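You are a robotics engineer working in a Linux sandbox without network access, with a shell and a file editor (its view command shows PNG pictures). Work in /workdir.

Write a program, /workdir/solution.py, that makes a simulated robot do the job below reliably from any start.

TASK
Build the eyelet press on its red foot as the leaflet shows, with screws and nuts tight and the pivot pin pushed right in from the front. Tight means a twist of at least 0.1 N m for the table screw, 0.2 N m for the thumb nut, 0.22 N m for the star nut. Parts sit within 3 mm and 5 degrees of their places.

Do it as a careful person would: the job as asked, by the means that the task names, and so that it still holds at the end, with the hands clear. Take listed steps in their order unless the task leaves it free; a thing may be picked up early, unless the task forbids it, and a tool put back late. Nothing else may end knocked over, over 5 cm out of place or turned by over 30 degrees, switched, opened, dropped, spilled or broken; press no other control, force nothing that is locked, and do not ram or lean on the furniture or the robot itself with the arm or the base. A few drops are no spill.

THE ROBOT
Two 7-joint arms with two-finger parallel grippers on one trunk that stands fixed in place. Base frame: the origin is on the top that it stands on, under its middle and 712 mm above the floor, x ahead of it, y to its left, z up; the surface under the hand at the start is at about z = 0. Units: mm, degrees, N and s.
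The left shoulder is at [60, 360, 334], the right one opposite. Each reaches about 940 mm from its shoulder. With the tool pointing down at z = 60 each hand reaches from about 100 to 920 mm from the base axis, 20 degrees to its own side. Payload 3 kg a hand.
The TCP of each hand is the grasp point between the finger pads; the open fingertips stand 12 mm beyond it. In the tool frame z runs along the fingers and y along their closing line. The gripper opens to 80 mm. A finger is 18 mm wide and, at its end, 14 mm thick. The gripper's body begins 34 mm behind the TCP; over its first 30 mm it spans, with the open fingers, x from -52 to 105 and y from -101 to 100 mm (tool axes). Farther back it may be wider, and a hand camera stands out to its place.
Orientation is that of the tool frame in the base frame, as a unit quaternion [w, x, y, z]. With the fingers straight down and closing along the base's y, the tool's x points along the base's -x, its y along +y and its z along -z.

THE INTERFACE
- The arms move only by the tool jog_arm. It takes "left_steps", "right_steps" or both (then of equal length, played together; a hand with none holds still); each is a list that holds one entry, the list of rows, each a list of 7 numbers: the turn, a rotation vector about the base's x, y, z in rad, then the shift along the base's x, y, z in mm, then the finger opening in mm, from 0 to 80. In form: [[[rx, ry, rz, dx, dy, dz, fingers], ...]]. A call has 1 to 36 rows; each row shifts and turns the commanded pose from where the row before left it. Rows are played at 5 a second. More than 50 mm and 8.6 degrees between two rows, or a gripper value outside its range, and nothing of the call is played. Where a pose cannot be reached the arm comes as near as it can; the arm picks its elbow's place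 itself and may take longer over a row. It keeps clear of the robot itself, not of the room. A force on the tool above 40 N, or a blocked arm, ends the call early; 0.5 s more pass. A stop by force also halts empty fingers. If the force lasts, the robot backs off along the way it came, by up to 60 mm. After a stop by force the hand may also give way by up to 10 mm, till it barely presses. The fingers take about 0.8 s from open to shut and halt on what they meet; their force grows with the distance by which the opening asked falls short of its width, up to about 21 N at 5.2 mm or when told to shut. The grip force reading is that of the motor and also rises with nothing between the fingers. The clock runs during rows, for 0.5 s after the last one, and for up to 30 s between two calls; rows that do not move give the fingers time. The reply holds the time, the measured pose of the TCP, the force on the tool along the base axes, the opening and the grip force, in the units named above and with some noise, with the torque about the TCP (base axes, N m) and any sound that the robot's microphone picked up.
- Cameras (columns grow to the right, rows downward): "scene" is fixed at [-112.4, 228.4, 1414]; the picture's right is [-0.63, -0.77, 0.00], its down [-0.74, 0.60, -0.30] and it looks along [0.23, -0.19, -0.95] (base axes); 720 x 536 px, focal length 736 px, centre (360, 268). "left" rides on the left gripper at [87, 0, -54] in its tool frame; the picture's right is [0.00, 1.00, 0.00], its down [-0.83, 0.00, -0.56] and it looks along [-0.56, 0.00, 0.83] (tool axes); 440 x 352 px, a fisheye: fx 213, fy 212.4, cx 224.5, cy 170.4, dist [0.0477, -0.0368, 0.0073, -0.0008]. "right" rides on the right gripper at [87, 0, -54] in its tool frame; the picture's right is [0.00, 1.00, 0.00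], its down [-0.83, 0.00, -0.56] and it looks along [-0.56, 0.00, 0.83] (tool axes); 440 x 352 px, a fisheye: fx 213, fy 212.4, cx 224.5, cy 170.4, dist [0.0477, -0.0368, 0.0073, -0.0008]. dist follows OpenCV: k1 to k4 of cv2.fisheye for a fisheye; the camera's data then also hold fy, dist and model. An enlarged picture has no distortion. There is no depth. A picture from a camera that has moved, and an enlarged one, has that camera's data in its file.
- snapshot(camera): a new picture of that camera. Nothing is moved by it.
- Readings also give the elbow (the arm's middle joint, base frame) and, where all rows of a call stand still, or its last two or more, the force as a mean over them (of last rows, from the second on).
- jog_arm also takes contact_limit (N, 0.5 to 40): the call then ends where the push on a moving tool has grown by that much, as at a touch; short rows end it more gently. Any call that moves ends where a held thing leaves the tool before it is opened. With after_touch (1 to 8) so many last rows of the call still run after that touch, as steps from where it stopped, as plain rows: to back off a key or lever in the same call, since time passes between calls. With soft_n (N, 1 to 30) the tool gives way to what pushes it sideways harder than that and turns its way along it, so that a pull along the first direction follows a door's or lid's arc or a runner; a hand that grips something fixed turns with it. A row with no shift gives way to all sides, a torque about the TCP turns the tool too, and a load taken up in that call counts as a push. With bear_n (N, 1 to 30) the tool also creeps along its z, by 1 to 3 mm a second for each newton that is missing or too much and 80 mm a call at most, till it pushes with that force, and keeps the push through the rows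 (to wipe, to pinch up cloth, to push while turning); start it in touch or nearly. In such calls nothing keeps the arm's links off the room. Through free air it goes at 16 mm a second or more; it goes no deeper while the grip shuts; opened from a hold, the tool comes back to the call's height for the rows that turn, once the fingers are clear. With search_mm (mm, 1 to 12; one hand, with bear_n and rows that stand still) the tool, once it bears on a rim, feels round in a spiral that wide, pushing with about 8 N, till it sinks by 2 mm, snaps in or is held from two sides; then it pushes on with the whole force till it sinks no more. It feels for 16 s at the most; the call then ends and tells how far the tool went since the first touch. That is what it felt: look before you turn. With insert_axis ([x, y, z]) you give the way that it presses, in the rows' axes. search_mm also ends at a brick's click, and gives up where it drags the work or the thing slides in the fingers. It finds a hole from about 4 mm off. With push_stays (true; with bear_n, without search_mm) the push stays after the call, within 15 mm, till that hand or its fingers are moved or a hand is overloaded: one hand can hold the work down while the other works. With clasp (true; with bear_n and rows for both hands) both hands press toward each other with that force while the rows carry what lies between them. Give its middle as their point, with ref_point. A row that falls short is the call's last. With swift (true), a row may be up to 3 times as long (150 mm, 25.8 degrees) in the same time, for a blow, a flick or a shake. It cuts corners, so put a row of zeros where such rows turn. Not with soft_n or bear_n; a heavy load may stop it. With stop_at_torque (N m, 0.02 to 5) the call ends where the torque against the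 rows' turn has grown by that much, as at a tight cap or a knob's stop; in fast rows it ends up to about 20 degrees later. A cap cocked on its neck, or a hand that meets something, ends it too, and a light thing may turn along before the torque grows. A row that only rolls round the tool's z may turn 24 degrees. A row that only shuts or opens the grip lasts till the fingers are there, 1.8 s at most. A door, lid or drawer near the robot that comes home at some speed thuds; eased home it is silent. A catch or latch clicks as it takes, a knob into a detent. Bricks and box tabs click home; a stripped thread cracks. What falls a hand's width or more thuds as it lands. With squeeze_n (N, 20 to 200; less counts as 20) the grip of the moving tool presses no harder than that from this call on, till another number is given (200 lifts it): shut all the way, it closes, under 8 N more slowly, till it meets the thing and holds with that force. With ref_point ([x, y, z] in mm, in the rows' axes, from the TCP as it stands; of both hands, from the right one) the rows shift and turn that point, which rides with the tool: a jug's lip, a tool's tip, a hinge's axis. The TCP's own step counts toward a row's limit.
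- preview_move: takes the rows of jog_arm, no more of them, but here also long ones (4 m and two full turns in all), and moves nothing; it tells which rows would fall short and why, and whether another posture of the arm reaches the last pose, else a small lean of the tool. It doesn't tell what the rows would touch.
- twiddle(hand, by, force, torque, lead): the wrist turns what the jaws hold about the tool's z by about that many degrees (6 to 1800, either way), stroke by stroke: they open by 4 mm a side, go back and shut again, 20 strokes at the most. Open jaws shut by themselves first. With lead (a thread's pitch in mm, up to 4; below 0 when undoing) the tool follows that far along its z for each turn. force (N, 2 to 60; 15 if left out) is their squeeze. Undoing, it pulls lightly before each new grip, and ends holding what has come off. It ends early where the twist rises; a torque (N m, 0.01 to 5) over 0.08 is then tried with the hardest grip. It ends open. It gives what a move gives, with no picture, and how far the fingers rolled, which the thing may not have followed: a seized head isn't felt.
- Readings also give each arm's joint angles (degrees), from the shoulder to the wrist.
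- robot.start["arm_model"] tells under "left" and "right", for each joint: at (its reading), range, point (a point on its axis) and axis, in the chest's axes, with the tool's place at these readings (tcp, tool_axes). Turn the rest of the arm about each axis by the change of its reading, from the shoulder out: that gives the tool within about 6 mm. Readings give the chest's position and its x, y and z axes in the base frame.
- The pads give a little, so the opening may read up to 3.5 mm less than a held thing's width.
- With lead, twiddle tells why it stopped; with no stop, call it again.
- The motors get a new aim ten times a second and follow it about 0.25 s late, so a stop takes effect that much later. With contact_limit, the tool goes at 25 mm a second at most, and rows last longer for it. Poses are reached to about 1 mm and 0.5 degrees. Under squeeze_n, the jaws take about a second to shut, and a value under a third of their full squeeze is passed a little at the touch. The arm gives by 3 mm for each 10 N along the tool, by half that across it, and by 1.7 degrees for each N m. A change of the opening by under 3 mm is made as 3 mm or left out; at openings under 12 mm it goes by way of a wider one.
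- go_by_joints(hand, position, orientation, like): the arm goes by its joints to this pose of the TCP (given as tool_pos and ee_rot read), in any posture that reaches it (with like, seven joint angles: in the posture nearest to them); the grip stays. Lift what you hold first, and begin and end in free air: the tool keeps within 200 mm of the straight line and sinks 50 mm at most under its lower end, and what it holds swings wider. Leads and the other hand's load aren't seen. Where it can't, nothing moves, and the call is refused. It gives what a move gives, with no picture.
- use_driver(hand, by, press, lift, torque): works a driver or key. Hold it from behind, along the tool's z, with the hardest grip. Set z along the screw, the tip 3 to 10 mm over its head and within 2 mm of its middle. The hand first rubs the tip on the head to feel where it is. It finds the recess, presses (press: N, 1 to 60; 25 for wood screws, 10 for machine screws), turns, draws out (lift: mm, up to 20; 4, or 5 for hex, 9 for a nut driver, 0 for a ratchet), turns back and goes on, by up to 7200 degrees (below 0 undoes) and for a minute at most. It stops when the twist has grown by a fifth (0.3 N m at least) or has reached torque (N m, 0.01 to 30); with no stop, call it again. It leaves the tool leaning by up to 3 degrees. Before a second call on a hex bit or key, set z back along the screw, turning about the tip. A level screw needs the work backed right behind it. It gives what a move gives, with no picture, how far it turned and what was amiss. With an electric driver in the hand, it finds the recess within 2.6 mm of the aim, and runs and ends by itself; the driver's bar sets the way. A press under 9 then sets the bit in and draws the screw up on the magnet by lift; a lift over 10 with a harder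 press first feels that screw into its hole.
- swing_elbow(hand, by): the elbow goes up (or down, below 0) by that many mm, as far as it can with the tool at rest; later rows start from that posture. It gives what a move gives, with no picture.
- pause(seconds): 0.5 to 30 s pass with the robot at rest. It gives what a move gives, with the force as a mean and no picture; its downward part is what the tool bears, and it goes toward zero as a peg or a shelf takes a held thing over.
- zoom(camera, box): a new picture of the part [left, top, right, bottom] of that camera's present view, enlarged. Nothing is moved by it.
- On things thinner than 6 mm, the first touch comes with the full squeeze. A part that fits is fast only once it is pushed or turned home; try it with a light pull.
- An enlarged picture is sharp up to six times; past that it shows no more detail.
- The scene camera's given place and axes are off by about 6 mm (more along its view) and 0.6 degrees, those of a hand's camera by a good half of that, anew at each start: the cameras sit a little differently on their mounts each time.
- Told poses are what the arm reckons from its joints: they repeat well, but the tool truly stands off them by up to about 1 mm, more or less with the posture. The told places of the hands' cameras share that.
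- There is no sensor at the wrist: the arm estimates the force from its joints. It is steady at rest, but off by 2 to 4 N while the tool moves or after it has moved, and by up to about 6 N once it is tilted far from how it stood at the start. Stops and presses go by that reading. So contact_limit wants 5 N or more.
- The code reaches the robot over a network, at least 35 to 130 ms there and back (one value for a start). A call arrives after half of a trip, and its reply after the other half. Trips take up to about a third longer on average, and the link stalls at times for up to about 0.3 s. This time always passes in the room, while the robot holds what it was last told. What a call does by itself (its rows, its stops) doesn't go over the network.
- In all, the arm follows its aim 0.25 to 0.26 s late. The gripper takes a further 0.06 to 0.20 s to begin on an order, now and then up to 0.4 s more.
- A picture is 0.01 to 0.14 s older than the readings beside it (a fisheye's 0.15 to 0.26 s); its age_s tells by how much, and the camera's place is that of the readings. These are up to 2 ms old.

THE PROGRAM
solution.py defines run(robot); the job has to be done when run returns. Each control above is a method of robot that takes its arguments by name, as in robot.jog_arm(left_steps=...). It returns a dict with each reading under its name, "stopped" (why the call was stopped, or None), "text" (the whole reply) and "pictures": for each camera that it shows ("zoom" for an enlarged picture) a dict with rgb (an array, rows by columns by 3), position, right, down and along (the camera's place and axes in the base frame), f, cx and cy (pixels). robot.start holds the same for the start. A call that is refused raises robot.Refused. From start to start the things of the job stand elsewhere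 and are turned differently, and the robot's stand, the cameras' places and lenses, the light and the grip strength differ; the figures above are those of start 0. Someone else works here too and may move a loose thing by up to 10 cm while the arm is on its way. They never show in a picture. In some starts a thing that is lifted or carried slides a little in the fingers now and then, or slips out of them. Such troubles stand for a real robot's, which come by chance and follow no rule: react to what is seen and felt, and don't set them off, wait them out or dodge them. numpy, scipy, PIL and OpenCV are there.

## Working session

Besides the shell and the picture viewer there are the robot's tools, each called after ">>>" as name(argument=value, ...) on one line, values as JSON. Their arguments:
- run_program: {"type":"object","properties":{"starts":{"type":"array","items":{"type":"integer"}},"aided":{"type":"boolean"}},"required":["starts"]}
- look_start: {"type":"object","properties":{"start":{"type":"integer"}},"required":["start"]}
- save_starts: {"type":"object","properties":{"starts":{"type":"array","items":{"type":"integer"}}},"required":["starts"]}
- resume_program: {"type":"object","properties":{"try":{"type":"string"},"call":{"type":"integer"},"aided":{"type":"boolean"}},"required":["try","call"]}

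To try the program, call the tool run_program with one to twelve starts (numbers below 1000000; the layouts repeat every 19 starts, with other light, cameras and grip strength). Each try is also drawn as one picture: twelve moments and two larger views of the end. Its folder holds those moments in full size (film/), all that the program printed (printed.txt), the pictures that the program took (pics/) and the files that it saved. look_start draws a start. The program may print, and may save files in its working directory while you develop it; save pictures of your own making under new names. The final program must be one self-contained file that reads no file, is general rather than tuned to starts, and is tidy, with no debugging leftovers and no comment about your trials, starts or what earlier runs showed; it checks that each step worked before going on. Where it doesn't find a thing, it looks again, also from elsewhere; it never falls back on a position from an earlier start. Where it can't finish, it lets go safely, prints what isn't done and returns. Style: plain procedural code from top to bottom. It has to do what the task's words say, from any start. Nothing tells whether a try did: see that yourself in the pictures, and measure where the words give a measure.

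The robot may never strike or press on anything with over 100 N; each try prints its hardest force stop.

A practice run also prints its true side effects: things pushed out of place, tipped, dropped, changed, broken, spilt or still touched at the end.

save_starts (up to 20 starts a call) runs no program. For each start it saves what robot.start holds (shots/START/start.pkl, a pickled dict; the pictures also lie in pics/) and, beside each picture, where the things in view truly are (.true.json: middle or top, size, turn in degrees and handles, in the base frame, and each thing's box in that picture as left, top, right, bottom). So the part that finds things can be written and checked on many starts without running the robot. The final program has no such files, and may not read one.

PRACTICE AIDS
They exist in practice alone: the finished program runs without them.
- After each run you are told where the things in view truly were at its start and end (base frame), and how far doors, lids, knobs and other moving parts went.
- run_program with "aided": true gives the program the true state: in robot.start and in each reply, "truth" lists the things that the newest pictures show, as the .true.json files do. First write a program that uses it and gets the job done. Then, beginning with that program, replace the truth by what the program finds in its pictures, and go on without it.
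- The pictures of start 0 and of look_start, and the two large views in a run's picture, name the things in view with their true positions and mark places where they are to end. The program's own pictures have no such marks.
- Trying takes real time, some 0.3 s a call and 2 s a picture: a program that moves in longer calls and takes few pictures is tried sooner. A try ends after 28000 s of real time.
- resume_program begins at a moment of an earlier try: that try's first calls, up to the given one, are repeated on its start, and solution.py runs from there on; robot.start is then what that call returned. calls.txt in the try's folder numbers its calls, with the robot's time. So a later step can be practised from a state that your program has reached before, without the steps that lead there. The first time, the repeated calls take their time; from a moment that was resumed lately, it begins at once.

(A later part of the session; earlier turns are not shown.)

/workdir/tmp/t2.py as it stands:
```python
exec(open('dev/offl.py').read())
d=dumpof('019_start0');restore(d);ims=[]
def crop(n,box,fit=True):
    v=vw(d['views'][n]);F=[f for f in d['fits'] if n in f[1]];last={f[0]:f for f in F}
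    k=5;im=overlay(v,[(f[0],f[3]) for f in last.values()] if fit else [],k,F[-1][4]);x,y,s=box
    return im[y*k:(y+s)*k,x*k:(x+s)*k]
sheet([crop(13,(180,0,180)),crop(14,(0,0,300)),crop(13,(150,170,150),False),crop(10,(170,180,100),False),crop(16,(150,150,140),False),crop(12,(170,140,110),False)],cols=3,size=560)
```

```bash
cd /workdir && cat dev/plan.py dev/io.py dev/body.py
```

```text
BACK_WALL, SIDE_WALL_FROM_FAN, LEAST_SIDE_ROOM = 695., 440., 590.
ARM_MARGIN = 25.
# How much wider than a thing the fingers open.
PLAY = 12.


def kind(name):
    return name.rstrip('12')


def model_of(name):
    return MODELS[kind(name)]


def seat_of(name):
    base, seat, _ = SEATS[name]
    return state['things'][base] @ seat


def ball_of(name, pose):
    return ball_round(carry(pose, model_of(name)['skin']))


def without(things, *names):
    return {name: pose for name, pose in things.items() if name not in names}


def points_of(things):
    return np.concatenate([np.zeros((0, 3))] + [carry(pose, model_of(name)['skin']) for name, pose in things.items()])


def lowest(name, pose):
    return points_of({name: pose})[:, 2].min()


def grounded(name, pose):
    """The pose, shifted so that the thing rests on the top with its middle over the origin."""
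    return frame(-np.r_[ball_of(name, pose)[:2], lowest(name, pose)]) @ pose


def level_at(point, things):
    """The height of the top at this place, or of the plate that lies there."""
    points = points_of({name: things[name] for name in ('tray', 'foot', 'table') if name in things})
    return points[(np.linalg.norm((points - point)[:, :2], axis=1) < 4) & (points[:, 2] < 29), 2].max(initial=0).round(1)


def thinned(points, gap):
    return points[np.unique(np.round(points / gap) @ [1, 1e3, 1e6], return_index=True)[1]]


def surroundings(things, others, floor=0.):
    """What an arm keeps clear of: things, walls, a level below it, the stand and the given balls of the other arm."""
    side = state['things']['fan'][1, 3] + SIDE_WALL_FROM_FAN if 'fan' in state['things'] else LEAST_SIDE_ROOM
    points = points_of(things)
    return dict(points=points, tree=cKDTree(np.r_[thinned(points, 6), [[0, 0, -1e3]]], leafsize=32), side=side,
                floor=floor, others=np.r_[STAND, BERTHS, others])


def other_arm(hand):
    return robot_balls(OTHER[hand], read(OTHER[hand], 'joint angles'), carried_balls(OTHER[hand]), ARM_MARGIN)


def ball_gaps(these, those):
    """Least gap between each row's balls and the others."""
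    squares = (dot(these[..., :3], these[..., :3])[..., None] + dot(those[..., :3], those[..., :3])[..., None, :]
               - 2 * these[..., :3] @ np.swapaxes(those[..., :3], -1, -2))
    return (np.sqrt(np.maximum(squares, 0)) - these[..., 3:] - those[..., None, :, 3]).min((-1, -2))


def room_gaps(balls, around):
    x, y, z, radius = np.moveaxis(balls, -1, 0)
    nearest = around['tree'].query(balls[..., :3], distance_upper_bound=105)[0]
    return (np.min([nearest, BACK_WALL - x, around['side'] - y, z - around['floor']], axis=0) - radius).min(-1)


def clearance(hand, joints, around, carried=None):
    """The free space round the arm in each posture; the hand and its load count if their balls are given."""
    poses, links = arm_balls(hand, joints)
    grip = carry_balls(poses, hand_balls(60) if carried is None else carried)
    outer = np.concatenate([links[:, 7:], grip], 1)
    counted = links[:, 7:] if carried is None else outer
    return np.min([room_gaps(counted, around), ball_gaps(counted, around['others']),
                   ball_gaps(outer[:, 9:], links[:, :6]), np.full(len(poses), 40)], axis=0)


def load_balls(name, hold):
    points = thinned(carry(hold, model_of(name)['skin']), 12)
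    return np.c_[points, np.full(len(points), 8)]


def carried_balls(hand):
    balls = hand_balls(float(read(hand, 'width')))
    return np.r_[balls, load_balls(*state['held'][hand])] if hand in state['held'] else balls


def box_gap(pose, opening, points, radii=0.):
    """The free space between the hand and points or balls, up to 15."""
    local, radii, gap = (points - pose[:3, 3]) @ pose[:3, :3], radii + np.zeros(len(points)), 15.
    near = (np.abs(local - [25, 0, -70]) - radii[:, None] < [100, 120, 105]).all(1)
    local, radii = local[near], radii[near]
    local[:, 1] = np.abs(local[:, 1])
    for low, high in hand_boxes(opening) if len(local) else ():
        outside = np.maximum(np.maximum(low - local, local - high), 0)
        gap = min(gap, (np.sqrt(dot(outside, outside)) - radii).min())
    return gap


def hand_heights(pose, opening):
    """The height of each of the hand's boxes over the top."""
    return pose[2, 3] + (hand_boxes(opening) * [pose[2, 0], -abs(pose[2, 1]), pose[2, 2]]).min(1).sum(1)


def hand_gap(pose, opening, balls):
    """The free space between the hand and the balls or the top; what lies under the fingertips doesn't count."""
    heights = hand_heights(pose, opening)
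    if heights.min() < .5:
        return 0.
    balls = balls[balls[:, 2] + balls[:, 3] > min(heights[0] - .5, heights[1:].min() - 6)]
    return min(heights[3:].min(), box_gap(pose, opening, balls[:, :3], balls[:, 3]))


def hands_gap(*grips):
    """The free space between two hands, each given by its pose and its width, while either comes or goes open."""
    grid, gap = np.array(list(product(*[np.linspace(0, 1, count) for count in (5, 13, 5)]))), 15.
    for ((pose, width), (other, wide)), back in product((grips, grips[::-1]), (0, 20, 50)):
        points = np.concatenate([low + grid * (high - low) for low, high in hand_boxes(wide)])
        gap = gap and min(gap, box_gap(pose @ frame((0, 0, -back)), width + PLAY, carry(other, np.r_[points, points * [1, -1, 1]])))
    return gap


def awkwardness(hand, joints):
    level = np.abs(forward(hand, joints)[1]['axis4'][:, 2])
    return 12 * level ** 2 + (joints[:, 2] / 60) ** 2 + (np.maximum(0, 22 - joint_room(joints)) / 6) ** 2


def posture_for(hand, poses, around, carried=None, near=None):
    """The cost and the joint angles (at the first pose) of the best posture that follows the poses freely."""
    chain = inverse(hand, poses[0])
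    if not len(chain):
        return np.inf, None
    cost = awkwardness(hand, chain) + (0 if near is None else np.abs(chain - near).max(1) / 60)
    keep = np.argsort(cost)[:24:2]
    starts = chain = chain[keep]
    cost, gap = cost[keep], clearance(hand, starts, around, carried)
    worst = np.zeros(len(starts))
    for pose in poses[1:]:
        options = inverse(hand, pose)
        if not len(options):
            return np.inf, None
        jumps = np.linalg.norm(chain[:, None] - options, axis=2)
        chain = options[jumps.argmin(1)]
        worst = np.maximum(worst, awkwardness(hand, chain) + np.maximum(0, jumps.min(1) - 50) / 5)
        gap = np.minimum(gap, clearance(hand, chain, around))
    cost = np.where(gap > 2, cost + worst + ((40 - gap) / 12) ** 2 + 4 * np.maximum(0, 12 - gap), np.inf)
    return cost.min(), starts[cost.argmin()]


def route(hand, goal, around):
    """Postures from the present one to the goal with free straight ways between them."""
    start, carried, chance = read(hand, 'joint angles'), carried_balls(hand), state['chance']
    ends = clearance(hand, np.array([start, goal]), around, carried)
    nodes = np.array([start, goal])
    for spread in (0, 10, 20, 35, 50):
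        extra = start + chance.uniform(-.1, 1.1, (8 * spread, 1)).clip(0, 1) * (goal - start)
        extra = extra + spread * (chance.normal(size=extra.shape) * [1, .6, .6, .8, .6, .8, 1] - [0, .5, 0, .3, 0, 0, 0])
        extra = extra[joint_room(extra) > 6]
        if len(extra):
            nodes = np.r_[nodes[:2], extra[clearance(hand, extra, around, carried) > 32]]
        lengths = np.linalg.norm((nodes[:, None] - nodes) * [1, 1, 1, 1, .5, .5, .3], axis=2) + 15
        free = set()
        for _ in range(120):
            before = dijkstra(lengths, indices=1, return_predecessors=True)[1]
            if before[0] < 0:
                break
            order = [0]
            while order[-1] != 1:
                order.append(before[order[-1]])
            for a, b in zip(order, order[1:]):
                if (a, b) not in free:
                    way = between(nodes[a], nodes[b], 4)
                    need = np.min([np.full(len(way), 22), *[gap - 3 + .3 * np.linalg.norm(way - end, axis=1)
                                                           for gap, end in zip(ends, (start, goal))]], axis=0)
                    if (clearance(hand, way, around, carried) < need).any():
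                        lengths[a, b] = lengths[b, a] = 0
                        break
                    free.add((a, b))
            else:
                return nodes[order[1:]]
    raise Blocked(f'no free way for the {hand} arm')


def go_by_joints(hand, start, end, halvings=2):
    """One straight stretch between postures. If it is refused, its halves are tried, and at last rows along it."""
    poses = forward(hand, between(start, end, 2))[0]
    try:
        stopped = ask('go_by_joints', hand=hand, position=poses[-1][:3, 3].tolist(), like=end.tolist(),
                      orientation=np.roll(Rotation.from_matrix(poses[-1][:3, :3]).as_quat(), 1).tolist())['stopped']
    except state['robot'].Refused:
        sunk = forward(hand, start)[1]['elbow'][0, 2] - read(hand, 'elbow')[2]
        if sunk > 20:
            ask('swing_elbow', hand=hand, by=float(sunk))
        if halvings:
            go_by_joints(hand, start, (start + end) / 2, halvings - 1)
            return go_by_joints(hand, (start + end) / 2, end, halvings - 1)
        stopped = any(glide(hand, pose, 5, contact_limit=15) for pose in poses[::-4][::-1])
    if stopped or not alike(tool(hand), poses[-1], 15, 6):
        raise Blocked(f'the {hand} arm was stopped on its way')


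def travel(hand, goal, floor=100.):
    """Takes the arm through free air to a posture."""
    state['plans'].pop(hand, None)
    floor = min(floor, (carry_balls(tool(hand)[None], carried_balls(hand))[0] @ [0, 0, 1, -1]).min() - 12)
    for stop in route(hand, goal, surroundings(state['things'], other_arm(hand), floor)):
        start = read(hand, 'joint angles')
        if np.abs(stop - start).max() > 1:
            postures = np.linspace(start, stop, 1 + int(np.ceil((np.abs(stop - start) / [45, 45, 50, 50, 70, 70, 150]).max())))
            for a, b in zip(postures, postures[1:]):
                go_by_joints(hand, a, b)


def rests(hand):
    """Postures in which an arm waits, high and folded."""
    around = surroundings(state['things'], np.zeros((0, 4)))
    options = np.array([[-turn, -30, 0, 115, 0, 95, 0] for turn in (45, 80, 0, -30)], float)
    return options[clearance(hand, options, around, hand_balls(80)) > 30]
FLIP = np.diag([-1., 1, -1, 1])
STILL = [0.] * 6


def ask(control, **arguments):
    reply = getattr(state['robot'], control)(**arguments)
    state['reading'].update(reply)
    return reply


def read(hand, what):
    return np.array(state['reading'][f'{hand}_{what}'], float)


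def tool(hand):
    pose = np.eye(4)
    pose[:3, :3] = Rotation.from_quat(np.roll(read(hand, 'ee_rot'), -1)).as_matrix()
    pose[:3, 3] = read(hand, 'tool_pos')
    return pose


def jog(hand, rows, **options):
    """Plays rows; those without an opening keep the last one. Gives the reason of a stop, if any."""
    full = []
    for row in rows:
        state['opening'][hand] = row[6] if len(row) > 6 else state['opening'][hand]
        full.append([float(value) for value in (*row[:6], state['opening'][hand])])
    for index in range(0, len(full), 36):
        stopped = ask('jog_arm', **{hand + '_steps': [full[index:index + 36]]}, **options)['stopped']
        if stopped:
            return stopped
    return None


def glide(hand, target, step=25., rest=0, **options):
    """Moves the tool along a straight line."""
    change = difference(tool(hand), target)
    count = int(np.ceil(max(np.linalg.norm(change[3:]) / step, np.linalg.norm(change[:3]) / .12, 1)))
    return jog(hand, [change / count] * count + [STILL] * rest, **options)


def line_up(hand, target, within=.25):
    """Corrects the tool's pose in free air till it is at the target."""
    for _ in range(6):
        miss = difference(tool(hand), target)
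        if np.linalg.norm(miss[3:] * [1, 1, .5]) < within and np.linalg.norm(miss[:3]) < .004:
            return
        if glide(hand, target, 4, rest=2, contact_limit=8):
            raise Trouble('the hand met something while lining up')


def set_fingers(hand, opening):
    if opening != state['opening'][hand]:
        jog(hand, [[*STILL, opening]] * 3)
def hand_boxes(opening):
    """The left half of a hand as boxes (low and high corners) in the tool frame: three of a finger, then the rest."""
    y = opening / 2
    return np.array([[[-10, y, -8], [10, y + 14, 12]], [[-10.5, y, -18], [10.5, y + 21, -8]],
                     [[-10.5, y, -34], [10.5, y + 27, -18]], [[-21, -102, -100], [21, 102, -33.3]],
                     [[-52, -17, -80], [-20, 17, -44]], [[20, -7, -100], [64, 7, -76]], [[64, -7, -95], [78, 7, -69]],
                     [[75, -15, -85], [107, 15, -47]], [[-44, -44, -160], [44, 44, -100]]])


def hand_balls(opening):
    y = opening / 2
    return np.array([*[[0, side * (y + 8), 2, 15] for side in (1, -1)], *[[0, side * (y + 13), -20, 20] for side in (1, -1)],
                     *[[0, place, height, 29] for place in (-82, -50, -17, 17, 50, 82) for height in (-53, -82)],
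                     [-36, 0, -62, 28], [50, 0, -86, 20], [91, 0, -66, 28], [0, 0, -125, 52]])


def carry_balls(poses, balls):
    placed = np.tile(np.asarray(balls, float), (len(poses), 1, 1))
    placed[..., :3] = placed[..., :3] @ poses[:, :3, :3].transpose(0, 2, 1) + poses[:, None, :3, 3]
    return placed


def arm_balls(hand, joints):
    """Tool poses, and balls (x, y, z, radius) that cover the links from the shoulder to the wrist."""
    poses, s = forward(hand, joints)
    shoulder, z = SHOULDER[hand] + 0 * s['top'], poses[:, :3, 2]
    balls = [(shoulder + way * s['axis2'], 82) for way in (-68, 0, 68)]
    balls += [(shoulder + way * s['upper'], 64) for way in (70, 140, 210, 270)]
    balls += [(s['elbow'] + way * s['axis4'], 64) for way in (-52, 0, 52)]
    balls += [(s['root'] + way * s['fore'] + aside * MIRROR[hand][0] * s['axis6'], radius) for way, aside, radius in
              ((60, 0, 64), (125, 5, 62), (190, 35, 56), (255, 66, 46), (320, 76, 46), (384, 76, 56), (384, 0, 58))]
    balls += [(s['knuckle'] + way * z, 54) for way in (-35, 10, 55)]
    return poses, np.stack([np.c_[centre, np.full(len(z), radius)] for centre, radius in balls], 1)


COLUMNS = np.array([[60 + x, side * 360, z, radius] for side in (1, -1) for x, z, radius in
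                    ((0, 30, 80), (-70, 45, 94), (0, 110, 68), (0, 180, 66), (0, 250, 68))])
STAND = np.array([*[[19 - .222 * z, 0, z, 28] for z in range(130, 800, 30)], *[[-130, y, 860, 90] for y in (-50, 50)],
                  [0, 0, 8, 46], [0, 0, 55, 36], *[[x, 0, 100, 36] for x in (-100, -65, -30, 5)], *COLUMNS])
# The robot keeps its hands some way off the arms' columns and the mast's clamp.
BERTHS = np.r_[COLUMNS + [0, 0, 0, 22], [[40, 0, 100, 26]]]


def robot_balls(hand, joints, carried, margin=0):
    poses, links = arm_balls(hand, joints)
    return np.r_[links[0] + [0, 0, 0, margin], carry_balls(poses, carried)[0]]
```

```bash
cd /workdir; cat dev/parts.py; cat dev/debug.py dev/step.py dev/t2.py; cat res.sh f.sh lg.sh
```

```text
SIDEWAYS, OTHER_SIDE, LENGTHWAYS = frame(roll=90), frame(roll=-90), frame(tilt=90)
SHEET, CAGE = frame(tilt=-63.2), frame((0, 0, 265), tilt=-90)
CHEEK = [[34.3, 22], [66.3, 22], [66.3, 71], [59.3, 78], [41.3, 78], [34.3, 71]]
STAR = disc(2, sides=48) * (17.25 + 1.93 * np.cos(np.arange(48) * np.pi / 4))[:, None]
MODELS = dict(
    foot=build(prism(oblong(194, 84, 50, 0, 12), 1, 19), prism(oblong(190, 80, 50), 19, 20, ''), hole(disc(10.3), 20),
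               *[hole(disc(5.8, x), 20) for x in (-28, 28)],
               *[prism(disc(10.4, x, side * y), 20, 24.3, 't', weight=.3) for x, y in ((-33, 35), (137, 31)) for side in (1, -1)],
               prism(disc(6.1, 63), 20, 40.4, 's'), prism(oblong(20, 20, 117), 20, 98.5, 'bs', weight=2),
               prism(oblong(16.5, 16.5, 117), 98.5, 101.7, 't'), prism(disc(8, 117), 101.7, 121.2, 's'), gap=4),
    tray=build(prism(oblong(199, 148), 0, 8, 'tb'), prism(oblong(90.7, 32, -50, 52, 4), 8, 17.5, 't'),
               prism(oblong(32, 32, 22.2, 52, 4), 8, 19.8, 't'), hole(disc(10.4, 22.2, 52), 19.8),
               prism(oblong(32, 32, 72.1, 52, 4), 8, 37.5, 't'), prism(oblong(11.7, 23.8, -24), 8, 13, 't'),
               *[prism(oblong(7.3, 6, x, y), 8, 20.5, 't') for x in (61.5, 78) for y in (-36.5, -50.3)], gap=5),
    leaflet=build(prism(oblong(54, 123, 46, -134, 7), -1, 0, 't', SHEET, 2), prism(oblong(297, 420, 148.5), -2, 0, 't', SHEET),
                  *[hole(oblong(88, 80, 141 + 88 * row, 80 * column), 0, SHEET, .5) for row in (0, 1) for column in range(-2, 3)],
                  *[hole(oblong(88, width, 53, y), 0, SHEET, .5) for width, y in ((80, 160), (160, 40), (160, -120))], gap=10),
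    fan=build(prism(disc(40, 10, -75), 40, 42, '', CAGE),
              *lathed(CAGE, (-5, 200, ''), (28, 268, '')), prism(disc(268), 28, 38, 't', CAGE, 3),
              *lathed(CAGE, (38, 268, ''), (73, 185, 't'), (81, 90, 't')),
              prism(disc(100), -110, -5, '', CAGE), prism(disc(205, -10), 0, 22, 't'),
              prism(disc(60, 40), 22, 220, ''), prism(disc(70, -62), 22, 55, ''), gap=12),
    driver=build(*lathed(LENGTHWAYS, (-25, 24.8, ''), (-8, 25.5, 'bs'), (-3, 23, 's'), (0, 16, 'st')),
                 *lathed(LENGTHWAYS, (-103, 18, ''), (-100, 26, 'bs'), (-95, 31, 's'), (-88, 32.5, 'st'), (-58, 32.5, 's'),
                         (-40, 29.5, 's'), (-25, 24.8, 's')),
                 prism(disc(6), 0, 86, 'st', LENGTHWAYS), *lathed(LENGTHWAYS, (86, 5.6, ''), (97, 5.4, 's'), (101, 1.5, 's'))),
    table=build(prism(oblong(80, 54, corner=4.2), 0, 8), hole(disc(10.9), 8), *[hole(disc(6.65, x), 8) for x in (-28, 28)]),
    screw=build(prism(disc(11), 18, 21.3), prism(disc(5.9), 1, 18, 's'), prism(disc(9), 21.3, 22, ''), prism(disc(4), 0, 1, ''), gap=2),
    anvil=build(prism(disc(20), 20.5, 30), prism(disc(9.8), 0, 20.5, 's'), prism(disc(5), 30, 34, 't', weight=.3)),
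    guide=build(prism(oblong(36, 48, corner=2), 0, 10), prism(oblong(5, 48, -15.5), 10, 18, 'ts'), hole(disc(6.6, 4), 10)),
    thumb=build(prism(disc(25.8), 6.8, 16), prism(disc(15), 0, 6.8, 'bs'), hole(disc(6.3), 16)),
    tube=build(prism(oblong(32, 32, corner=3.4), 0, 60), hole(oblong(20.9, 20.9), 60)),
    arm=build(prism(oblong(156, 34, 59, 0, 7.8), 0, 21.6), hole(oblong(20.6, 20.6, 117), 21.6), hole(disc(13), 22),
              prism(disc(30.9, sides=12), 21.6, 24.6, 't'), prism(CHEEK, 6.7, 12.7, at=SIDEWAYS),
              prism(CHEEK, -12.7, -6.7, at=SIDEWAYS), prism(oblong(3, 13.4, 35.8), 22, 56.9, 't'),
              hole(disc(8.8, 50.3, 65), 12.7, SIDEWAYS), hole(disc(8.8, 50.3, -65), 12.7, OTHER_SIDE)),
    spring=build(prism(disc(22.2), .5, 24.5), hole(disc(15), 24.5), prism(disc(19), 0, .5, '')),
    collar=build(prism(disc(32), 0, 8), hole(disc(9), 8)),
    ram=build(prism(disc(22), 79.5, 88), prism(disc(11.8), 0, 79.5, 's')),
    star=build(prism(STAR, 5, 16), prism(disc(18), 0, 5, 'bs'), hole(disc(8.5), 16)),
    lever=build(prism(disc(17.6), -130, -76, 'bs', LENGTHWAYS), prism(oblong(64, 11.8, -44), -7, 7, 'tb'),
                prism([[-8, -12], [8, -12], [12, -8], [12, 8], [8, 12], [-8, 12], [-12, 8], [-12, -8]], -5.9, 5.9, at=SIDEWAYS),
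                hole(disc(9), 5.9, SIDEWAYS), hole(disc(9), 5.9, OTHER_SIDE)),
    pin=build(prism(disc(19), 0, 12, at=SIDEWAYS), prism(disc(8), -36, 0, 's', SIDEWAYS)),
)
NEUTRAL = (-.05, .03)
COLOURS = dict(leaflet=((-1.3, -.4), (.15, .7), (.02, .3)), fan=((-.7, .2), (-.7, -.15), (-.2, .05)),
               foot=((-1.3, -.7), (.4, .7), (.15, .35)), arm=((-1.35, -.7), (.35, .65), (.12, .3)),
               tray=((-.9, -.2), (.55, 1.1), (-.25, -.05)), driver=((-.9, -.2), (-.8, -.3), (-.05, .2)),
               table=((-.95, -.4), (0, .18), NEUTRAL), collar=((-.95, -.4), (0, .18), NEUTRAL),
               screw=((-1, -.2), (0, .25), NEUTRAL), ram=((-.9, -.2), (0, .2), NEUTRAL),
               guide=((-.6, .3), (0, .22), NEUTRAL), spring=((-1.3, -.6), (-.55, -.25), (-.03, .08)),
               anvil=((-1.15, -.4), (.6, 1.15), (-.27, -.1)), thumb=((-1.15, -.4), (.6, 1.15), (-.27, -.1)),
               pin=((-.8, -.2), (.9, 1.3), (-.45, -.28)), tube=((-1.6, -.8), (-.08, .1), NEUTRAL),
               star=((-1.6, -.85), (-.08, .1), NEUTRAL), lever=((-1.7, -.95), (-.08, .1), NEUTRAL))
LEVEL, ALL_ROUND = np.eye(4), range(0, 360, 4)
# The poses of things that are the right way up, and the yaws in which they are looked for.
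UPRIGHT = dict(foot=[(LEVEL, ALL_ROUND)], tray=[(LEVEL, ALL_ROUND)], leaflet=[(LEVEL, range(-20, 21, 2))],
               fan=[(LEVEL, range(-30, 51, 5))], driver=[(frame((0, 0, 12.3), tilt=3.5), range(0, 360, 3))],
               table=[(LEVEL, range(0, 180, 6))], guide=[(LEVEL, range(0, 360, 9))], tube=[(LEVEL, range(0, 90, 10))],
               arm=[(LEVEL, ALL_ROUND)], star=[(LEVEL, range(0, 60, 12))], anvil=[(LEVEL, [0]), (frame((0, 0, 8)), [0])],
               lever=[(frame((0, 0, height), tilt=-1.3), ALL_ROUND) for height in (12.3, 20.3)],
               pin=[(frame((0, 0, 9.4), roll=-8.7), range(0, 360, 10))],
               **{name: [(LEVEL, [0])] for name in ('thumb', 'spring', 'collar', 'screw', 'ram')})
# The tilts and rolls in which parts may come to rest when they fall.
FALLEN = dict(screw=[(81.5, 0), (180, 0)], anvil=[(76, 0), (90, 0), (152, 0)], thumb=[(51.5, 0), (90, 0), (180, 0)],
              guide=[(90, 0), (-90, 0), (14.5, 180), (0, 90), (0, -90)], tube=[(90, 0)], arm=[(0, 92), (0, -92)], spring=[(90, 0)],
              ram=[(86.3, 0), (180, 0)], star=[(0, 90), (180, 0)], lever=[(2, 90)], pin=[(0, 90)])
# These lie on their sides, at a height and a slope that have to be seen.
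LYING = ('lever', 'driver')
# The axes of round things.
AXES = dict(driver=0, pin=1, **dict.fromkeys(('screw', 'anvil', 'thumb', 'spring', 'collar', 'ram'), 2))
# The score from which a thing counts as found, where it isn't the usual one.
SURE = dict(leaflet=.28, fan=.28, tray=.28, driver=.27)
# The leaflet's order: what each part sits on, its seat there, and how far before the seat it first meets something.
SEATS = dict(table=('foot', frame((0, 0, 20)), 0), screw1=('foot', frame((-28, 0, 16)), 12), screw2=('foot', frame((28, 0, 16)), 12),
             anvil=('foot', frame((0, 0, 7.5)), 20.5), guide=('foot', frame((59, 0, 20)), 20.5),
             thumb=('foot', frame((63, 0, 30)), 10.5), tube=('foot', frame((117, 0, 20)), 101.5),
             arm=('foot', frame((0, 0, 80)), 41.5), spring=('arm', frame((0, 0, 22)), 3),
             collar=('foot', frame((117, 0, 102)), 19.5), ram=('arm', frame((0, 0, -31.5)), 79.5),
             star=('foot', frame((117, 0, 110)), 11.5), lever=('arm', frame((50.3, 0, 65)), 25),
             pin=('arm', frame((50.3, -12.7, 65)), 36))


# ---- development only ----
import pickle, time, functools, traceback, warnings; warnings.simplefilter("ignore")
np.set_printoptions(precision=2, suppress=True, linewidth=170)
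LOG = open('log.txt', 'w'); VIEWS = []; T0 = time.time(); CALLS = [0]
def log(*a): print('[%d %.0fs]' % (CALLS[0], state.get('reading', {}).get('clock', 0)), *a, file=LOG, flush=True)
def pp(T): return '(%.1f %.1f %.1f | %.1f %.1f %.1f)' % (*T[:3, 3], *Rotation.from_matrix(T[:3, :3]).as_euler('ZYX', degrees=True))
def short(a):
    if isinstance(a, np.ndarray): return pp(a) if a.shape == (4, 4) else str(a) if a.size < 9 else '<arr>'
    if isinstance(a, (list, tuple)): return '[' + ' '.join(short(x) for x in a) + ']' if len(a) < 9 else '<%d>' % len(a)
    if isinstance(a, dict) and 'grip' in a: return '<%s tilt %.0f cost %.0f %.0f wait %.0f at %s top %s>' % (a['hand'], np.degrees(np.arcsin(a['grip'][2, 0])), a['cost'], a.get('total', 0), a['wait'][0], pp(a['place'] @ a['grip'] @ FLIP), a['top'][:3, 3].round())
    if isinstance(a, dict): return '<view>' if 'tone' in a else '{' + ' '.join(f'{k}={short(v)}' for k, v in a.items()) + '}' if len(a) < 9 and 'tree' not in a else '<dict>'
    return '%.2f' % a if isinstance(a, float) else str(a)
def traced(*names):
    for n in names:
        def wrap(f):
            @functools.wraps(f)
            def g(*a, **k):
                t = time.process_time()
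                try: r = f(*a, **k)
                except Exception as e: log(f.__name__, *map(short, a), 'RAISED', repr(e)); raise
                log(f.__name__, *map(short, a), short(k) if k else '', '->', short(r), 'cpu %.1f' % (time.process_time() - t)); return r
            return g
        globals()[n] = wrap(globals()[n])
_ask, _make_view, _look = ask, make_view, look
def ask(control, **k):
    if state['reading'].get('clock', 0) > globals().get('CLOCK_CAP', 4700): raise SystemError('time cap')
    try: r = _ask(control, **k)
    except state['robot'].Refused as e: log('REFUSED', control, str(e)[:200]); raise
    CALLS[0] += 1
    extra = [l for l in r['text'].split('\n') if l and not l.startswith(('left_', 'right_', 'chest', 'clock', 'stops so far', 'head pan', 'left joints allow', 'right joints allow'))]
    if control != 'zoom' and control != 'snapshot' and (extra or r.get('stopped')): log('  >', control, ' / '.join(extra)[:400])
    return r
def make_view(camera, picture): return dict(_make_view(camera, picture), rgb=picture['rgb'])
def look(*a):
    v = _look(*a)
    if v:
        v['n'] = len(VIEWS); w = {k: x for k, x in v.items() if k not in ('tone', 'rgb')}
        VIEWS.append(dict(w, jpg=cv2.imencode('.webp', v['rgb'], [cv2.IMWRITE_WEBP_QUALITY, 97])[1], call=CALLS[0]))
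    return v
def snapshot_state():
    s = {k: v for k, v in state.items() if k not in ('robot', 'reading', 'lens', 'rated')}
    s['lens'] = {c: {k: v for k, v in l.items() if k != 'rgb'} | dict(shape=l['rgb'].shape) for c, l in state['lens'].items()}
    return pickle.loads(pickle.dumps(s))
MARKS = []
def mark(tag): MARKS.append((tag, CALLS[0], snapshot_state())); log('MARK', tag)
def finish():
    mark('end'); pickle.dump(dict(views=VIEWS, marks=MARKS, fits=FITS), open('dump.pkl', 'wb'))
    log('real %.0f cpu %.0f' % (time.time() - T0, time.process_time()))

_settle = settle
QUIET = [0]
def settle(name, pose, views, spread, *a, **k):
    r = _settle(name, pose, views, spread, *a, **k)
    if not QUIET[0]:
        d = difference(pose, r[0]); R = k['about'][:3, :3] if k.get('about') is not None else np.eye(3)
        log('   fit', name, [v.get('n') for v in views], 'hold' if k.get('about') is not None else '', 'd', d[3:] @ R, np.degrees(d[:3] @ R), 'score %.2f sight %.2f' % r[1:])
        FITS.append((name, [v.get('n') for v in views], pose, r[0], k.get('things') or all_things(), CALLS[0]))
    return r
FITS = []
_candidates = candidates
def candidates(*a, **k):
    QUIET[0] += 1
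    try: r = _candidates(*a, **k)
    finally: QUIET[0] -= 1
    for n in dict.fromkeys(x[1] for x in r):
        R = [x for x in r if x[1] == n]
        log('   found', n, pp(R[0][2]), ' '.join('%.2f' % x[0] for x in R))
    return r
def resume(robot, blob):
    import base64, zlib
    CALLS[0] = FIRST_CALL
    state.update(pickle.loads(zlib.decompress(base64.b64decode(blob))), robot=robot, reading=dict(robot.start))
    for l in state['lens'].values(): l['rgb'] = np.zeros(l['shape'], np.uint8)
_search = search
def search(name, views):
    mark('search ' + name)
    _search(name, views)
    log('RESULT', name, name in state['things'] and (pp(state['things'][name]), ball_of(name, state['things'][name])[:3]))
_examine = examine
def examine(name, place, hints):
    n = len(VIEWS); QUIET[0] += 1
    try: r = _examine(name, place, hints)
    finally: QUIET[0] -= 1
    r = sorted(r, key=first, reverse=True)
    log('EXAMINE', name, ball_of(name, place)[:3], 'views', n, len(VIEWS) - 1, *['%.2f %s' % (s, pp(p)) for s, p in r[:2]])
    if r: FITS.append((name, list(range(n, len(VIEWS))), place, r[0][1], all_things(), CALLS[0]))
    return r

traced('plan_move', 'take', 'bring', 'aim', 'push_home', 'set_down', 'make_room', 'hand_over', 'refresh')
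ONLY = list(range(23))
_run, _begin = run, begin
def begin(robot):
    if 'BLOB' in globals(): resume(robot, BLOB)
    else: _begin(robot)
    state['done'] |= set(range(len(STEPS))) - set(globals().get('ONLY', range(99)))
def run(robot):
    try:
        _run(robot); print('END', steps_left())
    except Exception: log(traceback.format_exc()); print('FAILED', traceback.format_exc()[-300:])
    finish()
#!/bin/bash
# usage: res.sh RUN MARK module   -> builds solution.py that resumes from that mark
cd /workdir
python - "$1" "$2" <<'P'
import pickle,sys,glob,zlib,base64
r=glob.glob(f'runs/{sys.argv[1]}*')[0];d=pickle.load(open(r+'/dump.pkl','rb'))
m=[x for x in d['marks'] if x[0]==sys.argv[2]][-1]
open('dev/blob.py','w').write('FIRST_CALL = %d\nBLOB = %r\n'%(m[1],base64.b64encode(zlib.compress(pickle.dumps(m[2])))))
print('try',r[5:],'call',m[1])
P
./mk.sh debug blob $3
#!/bin/bash
# usage: f.sh RUN_startN regex before after [width]
grep -n -B${3:-3} -A${4:-0} -m${M:-99} -E "$2" /workdir/runs/$1/log.txt | sed -E 's/\[\[0 \([^]]*\)\]( \[[^]]*\])*\]/<goals>/; s/ +/ /g; s/\[ /[/g; s/ cpu 0\.[0-9]$//; s/; the commanded pose.*//; s/the force on the tool changed by as much as was asked/contact/; s/<function [^>]*>//g; s/-0\.0?([] )])/0\1/g; s/ 0\.0?([] )])/ 0\1/g' | cut -c1-${5:-220}
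#!/bin/bash
# usage: lg.sh RUN [from-regex]
f=$(ls -d /workdir/runs/$1* | head -1)/log.txt
sed -n "/${2:-.}/,\$p" $f | grep -v "^  File\|^    " | sed -E 's/\[\[0 \([^]]*\)\]( \[[^]]*\])*\]/<goals>/; s/ +/ /g; s/\[ /[/g; s/ cpu 0\.[0-9]$//; s/\(the readings are from after the stop\); the commanded pose is now the measured one//; s/-0\.0([ )])/0\1/g; s/ 0\.0([ )])/ 0\1/g' | cut -c1-${W:-230}
```

```bash
cd /workdir && ls runs | tail -30; for s in 96 99 100 101 103 105; do echo == $s; awk '/MARK mount thumb/{f=1} /MARK run_down thumb/{f=0} f' runs/042_start$s/log.txt | grep -E "stroke|height|tilt|>" | sed -E 's/^\[[0-9]+ [0-9]+s\] +//; s/stroke //; s/height/h/' | cut -c1-150 | tr '\n' ';' | cut -c1-2600; echo; done
```

```text
036_start39
036_start43
036_start45
036_start48
036_start50
036_start54
036_start55
037_start16
038_start57
038_start59
038_start62
038_start64
039_start62
040_start62
041_start66
041_start73
041_start76
041_start83
042_start100
042_start101
042_start102
042_start103
042_start104
042_start105
042_start106
042_start107
042_start96
042_start97
042_start98
042_start99
== 96
<right tilt 0 cost 4 0 wait -45 at (333.8 2.1 52.5 | 129.9 0.0 -0.0) top [334.   2. 157.]> 70;> jog_arm hardest press of base, trunk or arm so far: 115 N;> go_by_joints hardest press of base, trunk or arm so far: 115 N;> go_by_joints hardest press of base, trunk or arm so far: 115 N;> go_by_joints hardest press of base, trunk or arm so far: 115 N;> go_by_joints hardest press of base, trunk or arm so far: 115 N;> go_by_joints hardest press of base, trunk or arm so far: 115 N;> go_by_joints hardest press of base, trunk or arm so far: 115 N;> jog_arm hardest press of base, trunk or arm so far: 115 N;> jog_arm hardest press of base, trunk or arm so far: 115 N;> jog_arm hardest press of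 base, trunk or arm so far: 115 N;> jog_arm hardest press of base, trunk or arm so far: 115 N;> jog_arm hardest press of base, trunk or arm so far: 115 N;> jog_arm hardest press of base, trunk or arm so far: 115 N;> jog_arm hardest press of base, trunk or arm so far: 115 N;> jog_arm hardest press of base, trunk or arm so far: 115 N;> jog_arm hardest press of base, trunk or arm so far: 115 N;> jog_arm hardest press of base, trunk or arm so far: 115 N;> jog_arm hardest press of base, trunk or arm so far: 115 N;> jog_arm hardest press of base, trunk or arm so far: 115 N;> jog_arm hardest press of base, trunk or arm so far: 115 N;> jog_arm hardest press of base, trunk or arm so far: 115 N;> jog_arm hardest press of base, trunk or arm so far: 115 N;> jog_arm hardest press of base, trunk or arm so far: 115 N;> jog_arm hardest press of base, trunk or arm so far: 115 N;> jog_arm hardest press of base, trunk or arm so far: 115 N;70 0.00;> jog_arm hardest press of base, trunk or arm so far: 115 N;h 5.8 5.8;> jog_arm hardest press of base, trunk or arm so far: 115 N;> jog_arm hardest press of base, trunk or arm so far: 115 N;> jog_arm hardest press of base, trunk or arm so far: 115 N;> jog_arm hardest press of base, trunk or arm so far: 115 N;> jog_arm hardest press of base, trunk or arm so far: 115 N;> jog_arm hardest press of base, trunk or arm so far: 115 N;> jog_arm hardest press of base, trunk or arm so far: 115 N;> jog_arm hardest press of base, trunk or arm so far: 115 N;> jog_arm hardest press of base, trunk or arm so far: 115 N;70 -0.02;> jog_arm hardest press of base, trunk or arm so far: 115 N;h 5.6 5.6;> jog_arm hardest press of base, trunk or arm so far: 115 N;> jog_arm hardest press of base, trunk or arm so far: 115 N;> jog_arm hardest press of base, trunk or arm so far: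 115 N;> jog_arm hardest press of base, trunk or arm so far: 115 N;> jog_arm hardest press of base, trunk 

== 99
<right tilt 0 cost 3 0 wait -45 at (333.7 2.2 52.5 | 129.3 -0.0 0.0) top [334.   2. 158.]> 70;> jog_arm hardest press of base, trunk or arm so far: 48 N;> go_by_joints hardest press of base, trunk or arm so far: 48 N;> go_by_joints hardest press of base, trunk or arm so far: 48 N;> go_by_joints hardest press of base, trunk or arm so far: 48 N;> go_by_joints hardest press of base, trunk or arm so far: 48 N;> go_by_joints hardest press of base, trunk or arm so far: 48 N;> jog_arm hardest press of base, trunk or arm so far: 48 N;> jog_arm hardest press of base, trunk or arm so far: 48 N;> jog_arm hardest press of base, trunk or arm so far: 48 N;> jog_arm hardest press of base, trunk or arm so far: 48 N;> jog_arm hardest press of base, trunk or arm so far: 48 N;> jog_arm hardest press of base, trunk or arm so far: 48 N;> jog_arm hardest press of base, trunk or arm so far: 48 N;> jog_arm hardest press of base, trunk or arm so far: 48 N;> jog_arm hardest press of base, trunk or arm so far: 48 N;> jog_arm hardest press of base, trunk or arm so far: 48 N;> jog_arm hardest press of base, trunk or arm so far: 48 N;> jog_arm hardest press of base, trunk or arm so far: 48 N;> jog_arm hardest press of base, trunk or arm so far: 48 N;> jog_arm hardest press of base, trunk or arm so far: 48 N;> jog_arm hardest press of base, trunk or arm so far: 48 N;> jog_arm hardest press of base, trunk or arm so far: 48 N;> jog_arm hardest press of base, trunk or arm so far: 48 N;> jog_arm hardest press of base, trunk or arm so far: 48 N;70 -0.02;> jog_arm hardest press of base, trunk or arm so far: 48 N;h 5.8 5.8;> jog_arm hardest press of base, trunk or arm so far: 48 N;> jog_arm hardest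 press of base, trunk or arm so far: 48 N;> jog_arm hardest press of base, trunk or arm so far: 48 N;> jog_arm hardest press of base, trunk or arm so far: 48 N;> jog_arm hardest press of base, trunk or arm so far: 48 N;> jog_arm hardest press of base, trunk or arm so far: 48 N;> jog_arm hardest press of base, trunk or arm so far: 48 N;> jog_arm hardest press of base, trunk or arm so far: 48 N;> jog_arm hardest press of base, trunk or arm so far: 48 N;70 -0.05;> jog_arm hardest press of base, trunk or arm so far: 48 N;h 5.6 5.6;> jog_arm hardest press of base, trunk or arm so far: 48 N;> jog_arm hardest press of base, trunk or arm so far: 48 N;> jog_arm hardest press of base, trunk or arm so far: 48 N;> jog_arm hardest press of base, trunk or arm so far: 48 N;70 -0.03;> jog_arm hardest press of base, trunk or arm so far: 48 N;h 5.4 5.4;> jog_arm hardest press of base, trunk or arm so far: 48 N;> jog

== 100
<right tilt 0 cost 7 0 wait -45 at (333.9 -97.9 52.5 | 129.9 -0.0 -0.0) top [334. -98. 157.]> 70;70 0.00;h 5.8 5.8;70 -0.02;h 5.6 5.6;70 -0.05;h 5.4 5.4;70 -0.04;h 5.2 4.8;70 0.04;h 5.0 4.6;70 0.00;h 4.8 4.4;70 -0.04;h 4.6 4.2;70 -0.03;h 4.4 3.8;70 -0.03;h 4.2 3.6;70 0.01;h 4.1 3.4;70 -0.03;h 3.9 3.2;70 0.06;h 3.7 3.4;70 -0.03;h 3.5 3.2;70 -0.01;h 3.3 3.0;70 -0.01;h 3.1 2.8;70 -0.02;h 2.9 2.4;70 -0.08;h 2.7 2.2;71 0.00;h 2.5 2.0;71 0.02;h 2.3 1.8;70 -0.04;h 2.1 1.3;70 -0.02;h 1.9 1.1;71 -0.06;h 1.7 0.9;70 -0.01;h 1.5 0.7;40 -0.03;h 1.4 1.1;70 -0.02;h 1.2 0.9;70 -0.01;h 1.0 0.7;40 0.01;h 0.9 0.6;40 -0.02;h 0.8 0.5;40 0.01;h 0.7 0.4;40 0.01;h 0.6 0.3;40 0.05;h 0.5 0.2;40 -0.02;h 0.3 -0.3;40 -0.03;h 0.2 -0.3;40 0.00;h 0.1 -0.5;40 0.14;h 0.0 -0.5;40 -0.02;h -0.1 -0.3;40 -0.04;h -0.2 -0.7;40 -0.02;h -0.3 -0.5;40 0.08;h -0.4 -0.4;40 -0.07;h -0.5 -0.6;40 0.03;h -0.7 -0.6;40 0.04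;h -0.8 -1.2;40 0.05;h -0.9 -0.7;40 0.11;h -1.0 -0.7;40 0.09;h -1.1 -0.7;40 0.23;h -1.2 -0.4;40 -0.03;h -1.3 -0.7;40 0.06;h -1.4 -0.8;40 0.11;h -1.5 -0.5;40 0.18;h -1.7 -0.7;40 0.18;h -1.8 -0.6;40 0.10;h -1.9 -0.5;

== 101
<right tilt 0 cost 7 0 wait -45 at (333.5 -98.1 52.5 | 130.2 -0.0 0.0) top [333. -98. 158.]> 70;70 0.03;h 5.8 5.8;70 -0.03;h 5.6 5.6;70 -0.06;h 5.4 5.4;70 0.00;h 5.2 4.2;70 0.05;h 5.0 4.0;70 -0.11;h 4.8 3.8;70 0.05;h 4.6 3.6;70 0.04;h 4.4 3.8;70 -0.02;h 4.2 3.6;70 -0.03;h 4.1 3.4;70 0.12;h 3.9 3.2;70 -0.02;h 3.7 2.7;70 -0.06;h 3.5 2.5;70 -0.02;h 3.3 2.3;71 -0.03;h 3.1 2.1;70 -0.01;h 2.9 1.5;70 -0.02;h 2.7 1.4;70 -0.19;h 2.5 1.2;71 0.12;h 2.3 1.0;71 0.01;h 2.1 1.3;70 0.06;h 1.9 1.1;70 -0.03;h 1.7 0.9;71 0.00;h 1.5 0.7;40 -0.04;h 1.4 0.7;40 0.05;h 1.3 0.6;40 -0.02;h 1.2 0.5;40 -0.02;h 1.1 0.3;40 -0.01;h 1.0 -0.1;40 -0.02;h 0.8 -0.2;40 0.00;h 0.7 -0.3;40 -0.02;h 0.6 -0.5;40 -0.02;h 0.5 -0.4;40 -0.01;h 0.4 -0.5;40 -0.18;h 0.3 -0.5;40 0.03;h 0.2 -0.9;40 -0.03;h 0.1 -0.9;40 0.10;h -0.0 -0.8;40 -0.10;h -0.2 -0.6;40 0.10;h -0.3 -0.7;40 0.08;h -0.4 -0.8;40 0.13;h -0.5 -0.8;40 0.14;h -0.6 -0.8;40 0.15;h -0.7 -0.7;

== 103
<right tilt 0 cost 7 0 wait -45 at (334.0 -98.9 52.5 | 129.7 0.0 0.0) top [334. -99. 158.]> 70;70 -0.01;h 5.8 5.8;70 -0.01;h 5.6 5.6;70 0.00;h 5.4 5.4;70 -0.02;h 5.2 4.3;70 -0.02;h 5.0 4.1;70 0.04;h 4.8 3.9;70 -0.04;h 4.6 3.7;70 -0.02;h 4.4 3.5;70 -0.01;h 4.2 3.3;70 -0.03;h 4.1 3.1;70 0.03;h 3.9 2.9;70 0.00;h 3.7 2.8;70 -0.02;h 3.5 2.6;70 -0.03;h 3.3 2.4;70 -0.14;h 3.1 2.2;70 0.09;h 2.9 2.1;70 0.01;h 2.7 1.9;70 -0.02;h 2.5 1.7;70 0.07;h 2.3 1.5;70 -0.02;h 2.1 1.1;70 -0.03;h 1.9 0.9;70 0.00;h 1.7 0.7;40 -0.02;h 1.6 0.6;40 0.17;h 1.5 0.9;70 0.11;h 1.3 0.7;40 0.00;h 1.2 0.6;40 0.03;h 1.1 0.5;40 0.03;h 1.0 0.3;40 -0.03;h 0.9 0.2;40 -0.01;h 0.7 0.0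;40 0.10;h 0.6 -0.1;40 0.04;h 0.5 -0.2;40 -0.02;h 0.4 -0.3;40 0.01;h 0.3 -0.4;40 -0.03;h 0.2 -0.6;40 -0.02;h 0.1 -0.5;40 -0.01;h -0.0 -0.7;> jog_arm stopped in row 5 (right hand): the torque grew by the amount asked; the commanded pose is now the measured one;21 0.55;h -0.1 -0.7;40 0.05;h -0.2 -0.6;40 -0.03;h -0.3 -0.7;40 -0.01;h -0.4 -0.6;> jog_arm stopped in row 6 (right hand): the torque grew by the amount asked; the commanded pose is now the measured one;26 0.55;h -0.5 -0.7;

== 105
<right tilt 0 cost 4 0 wait -45 at (334.6 2.5 52.5 | 130.2 -0.0 -0.0) top [335.   2. 157.]> 70;70 -0.01;h 5.8 5.8;70 -0.02;h 5.6 5.6;70 0.09;h 5.4 5.4;70 -0.03;h 5.2 4.5;70 -0.04;h 5.0 4.3;70 -0.04;h 4.8 4.1;70 -0.04;h 4.6 3.9;70 -0.01;h 4.4 3.9;70 -0.03;h 4.2 3.7;70 0.01;h 4.1 3.5;70 0.00;h 3.9 3.3;70 0.00;h 3.7 3.4;70 -0.03;h 3.5 3.2;70 -0.01;h 3.3 3.1;70 0.00;h 3.1 2.9;70 -0.02;h 2.9 2.3;70 0.11;h 2.7 2.1;70 0.02;h 2.5 1.9;70 -0.04;h 2.3 1.7;70 -0.12;h 2.1 1.3;70 -0.01;h 1.9 1.1;70 -0.01;h 1.7 0.9;70 -0.03;h 1.5 0.7;40 -0.04;h 1.4 0.8;40 -0.03;h 1.3 0.7;40 0.01;h 1.2 0.6;40 -0.02;h 1.1 0.4;40 -0.02;h 1.0 0.5;40 -0.10;h 0.9 0.4;40 -0.13;h 0.7 0.3;40 -0.03;h 0.6 0.2;40 0.02;h 0.5 0.0;40 0.01;h 0.4 -0.1;40 -0.19;h 0.3 -0.2;40 -0.01;h 0.2 -0.5;40 -0.03;h 0.1 -1.0;39 0.31;h -0.0 -0.9;> jog_arm stopped in row 4 (right hand): the torque grew by the amount asked; the commanded pose is now the measured one;9 0.55;h -0.1 -0.4;
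```

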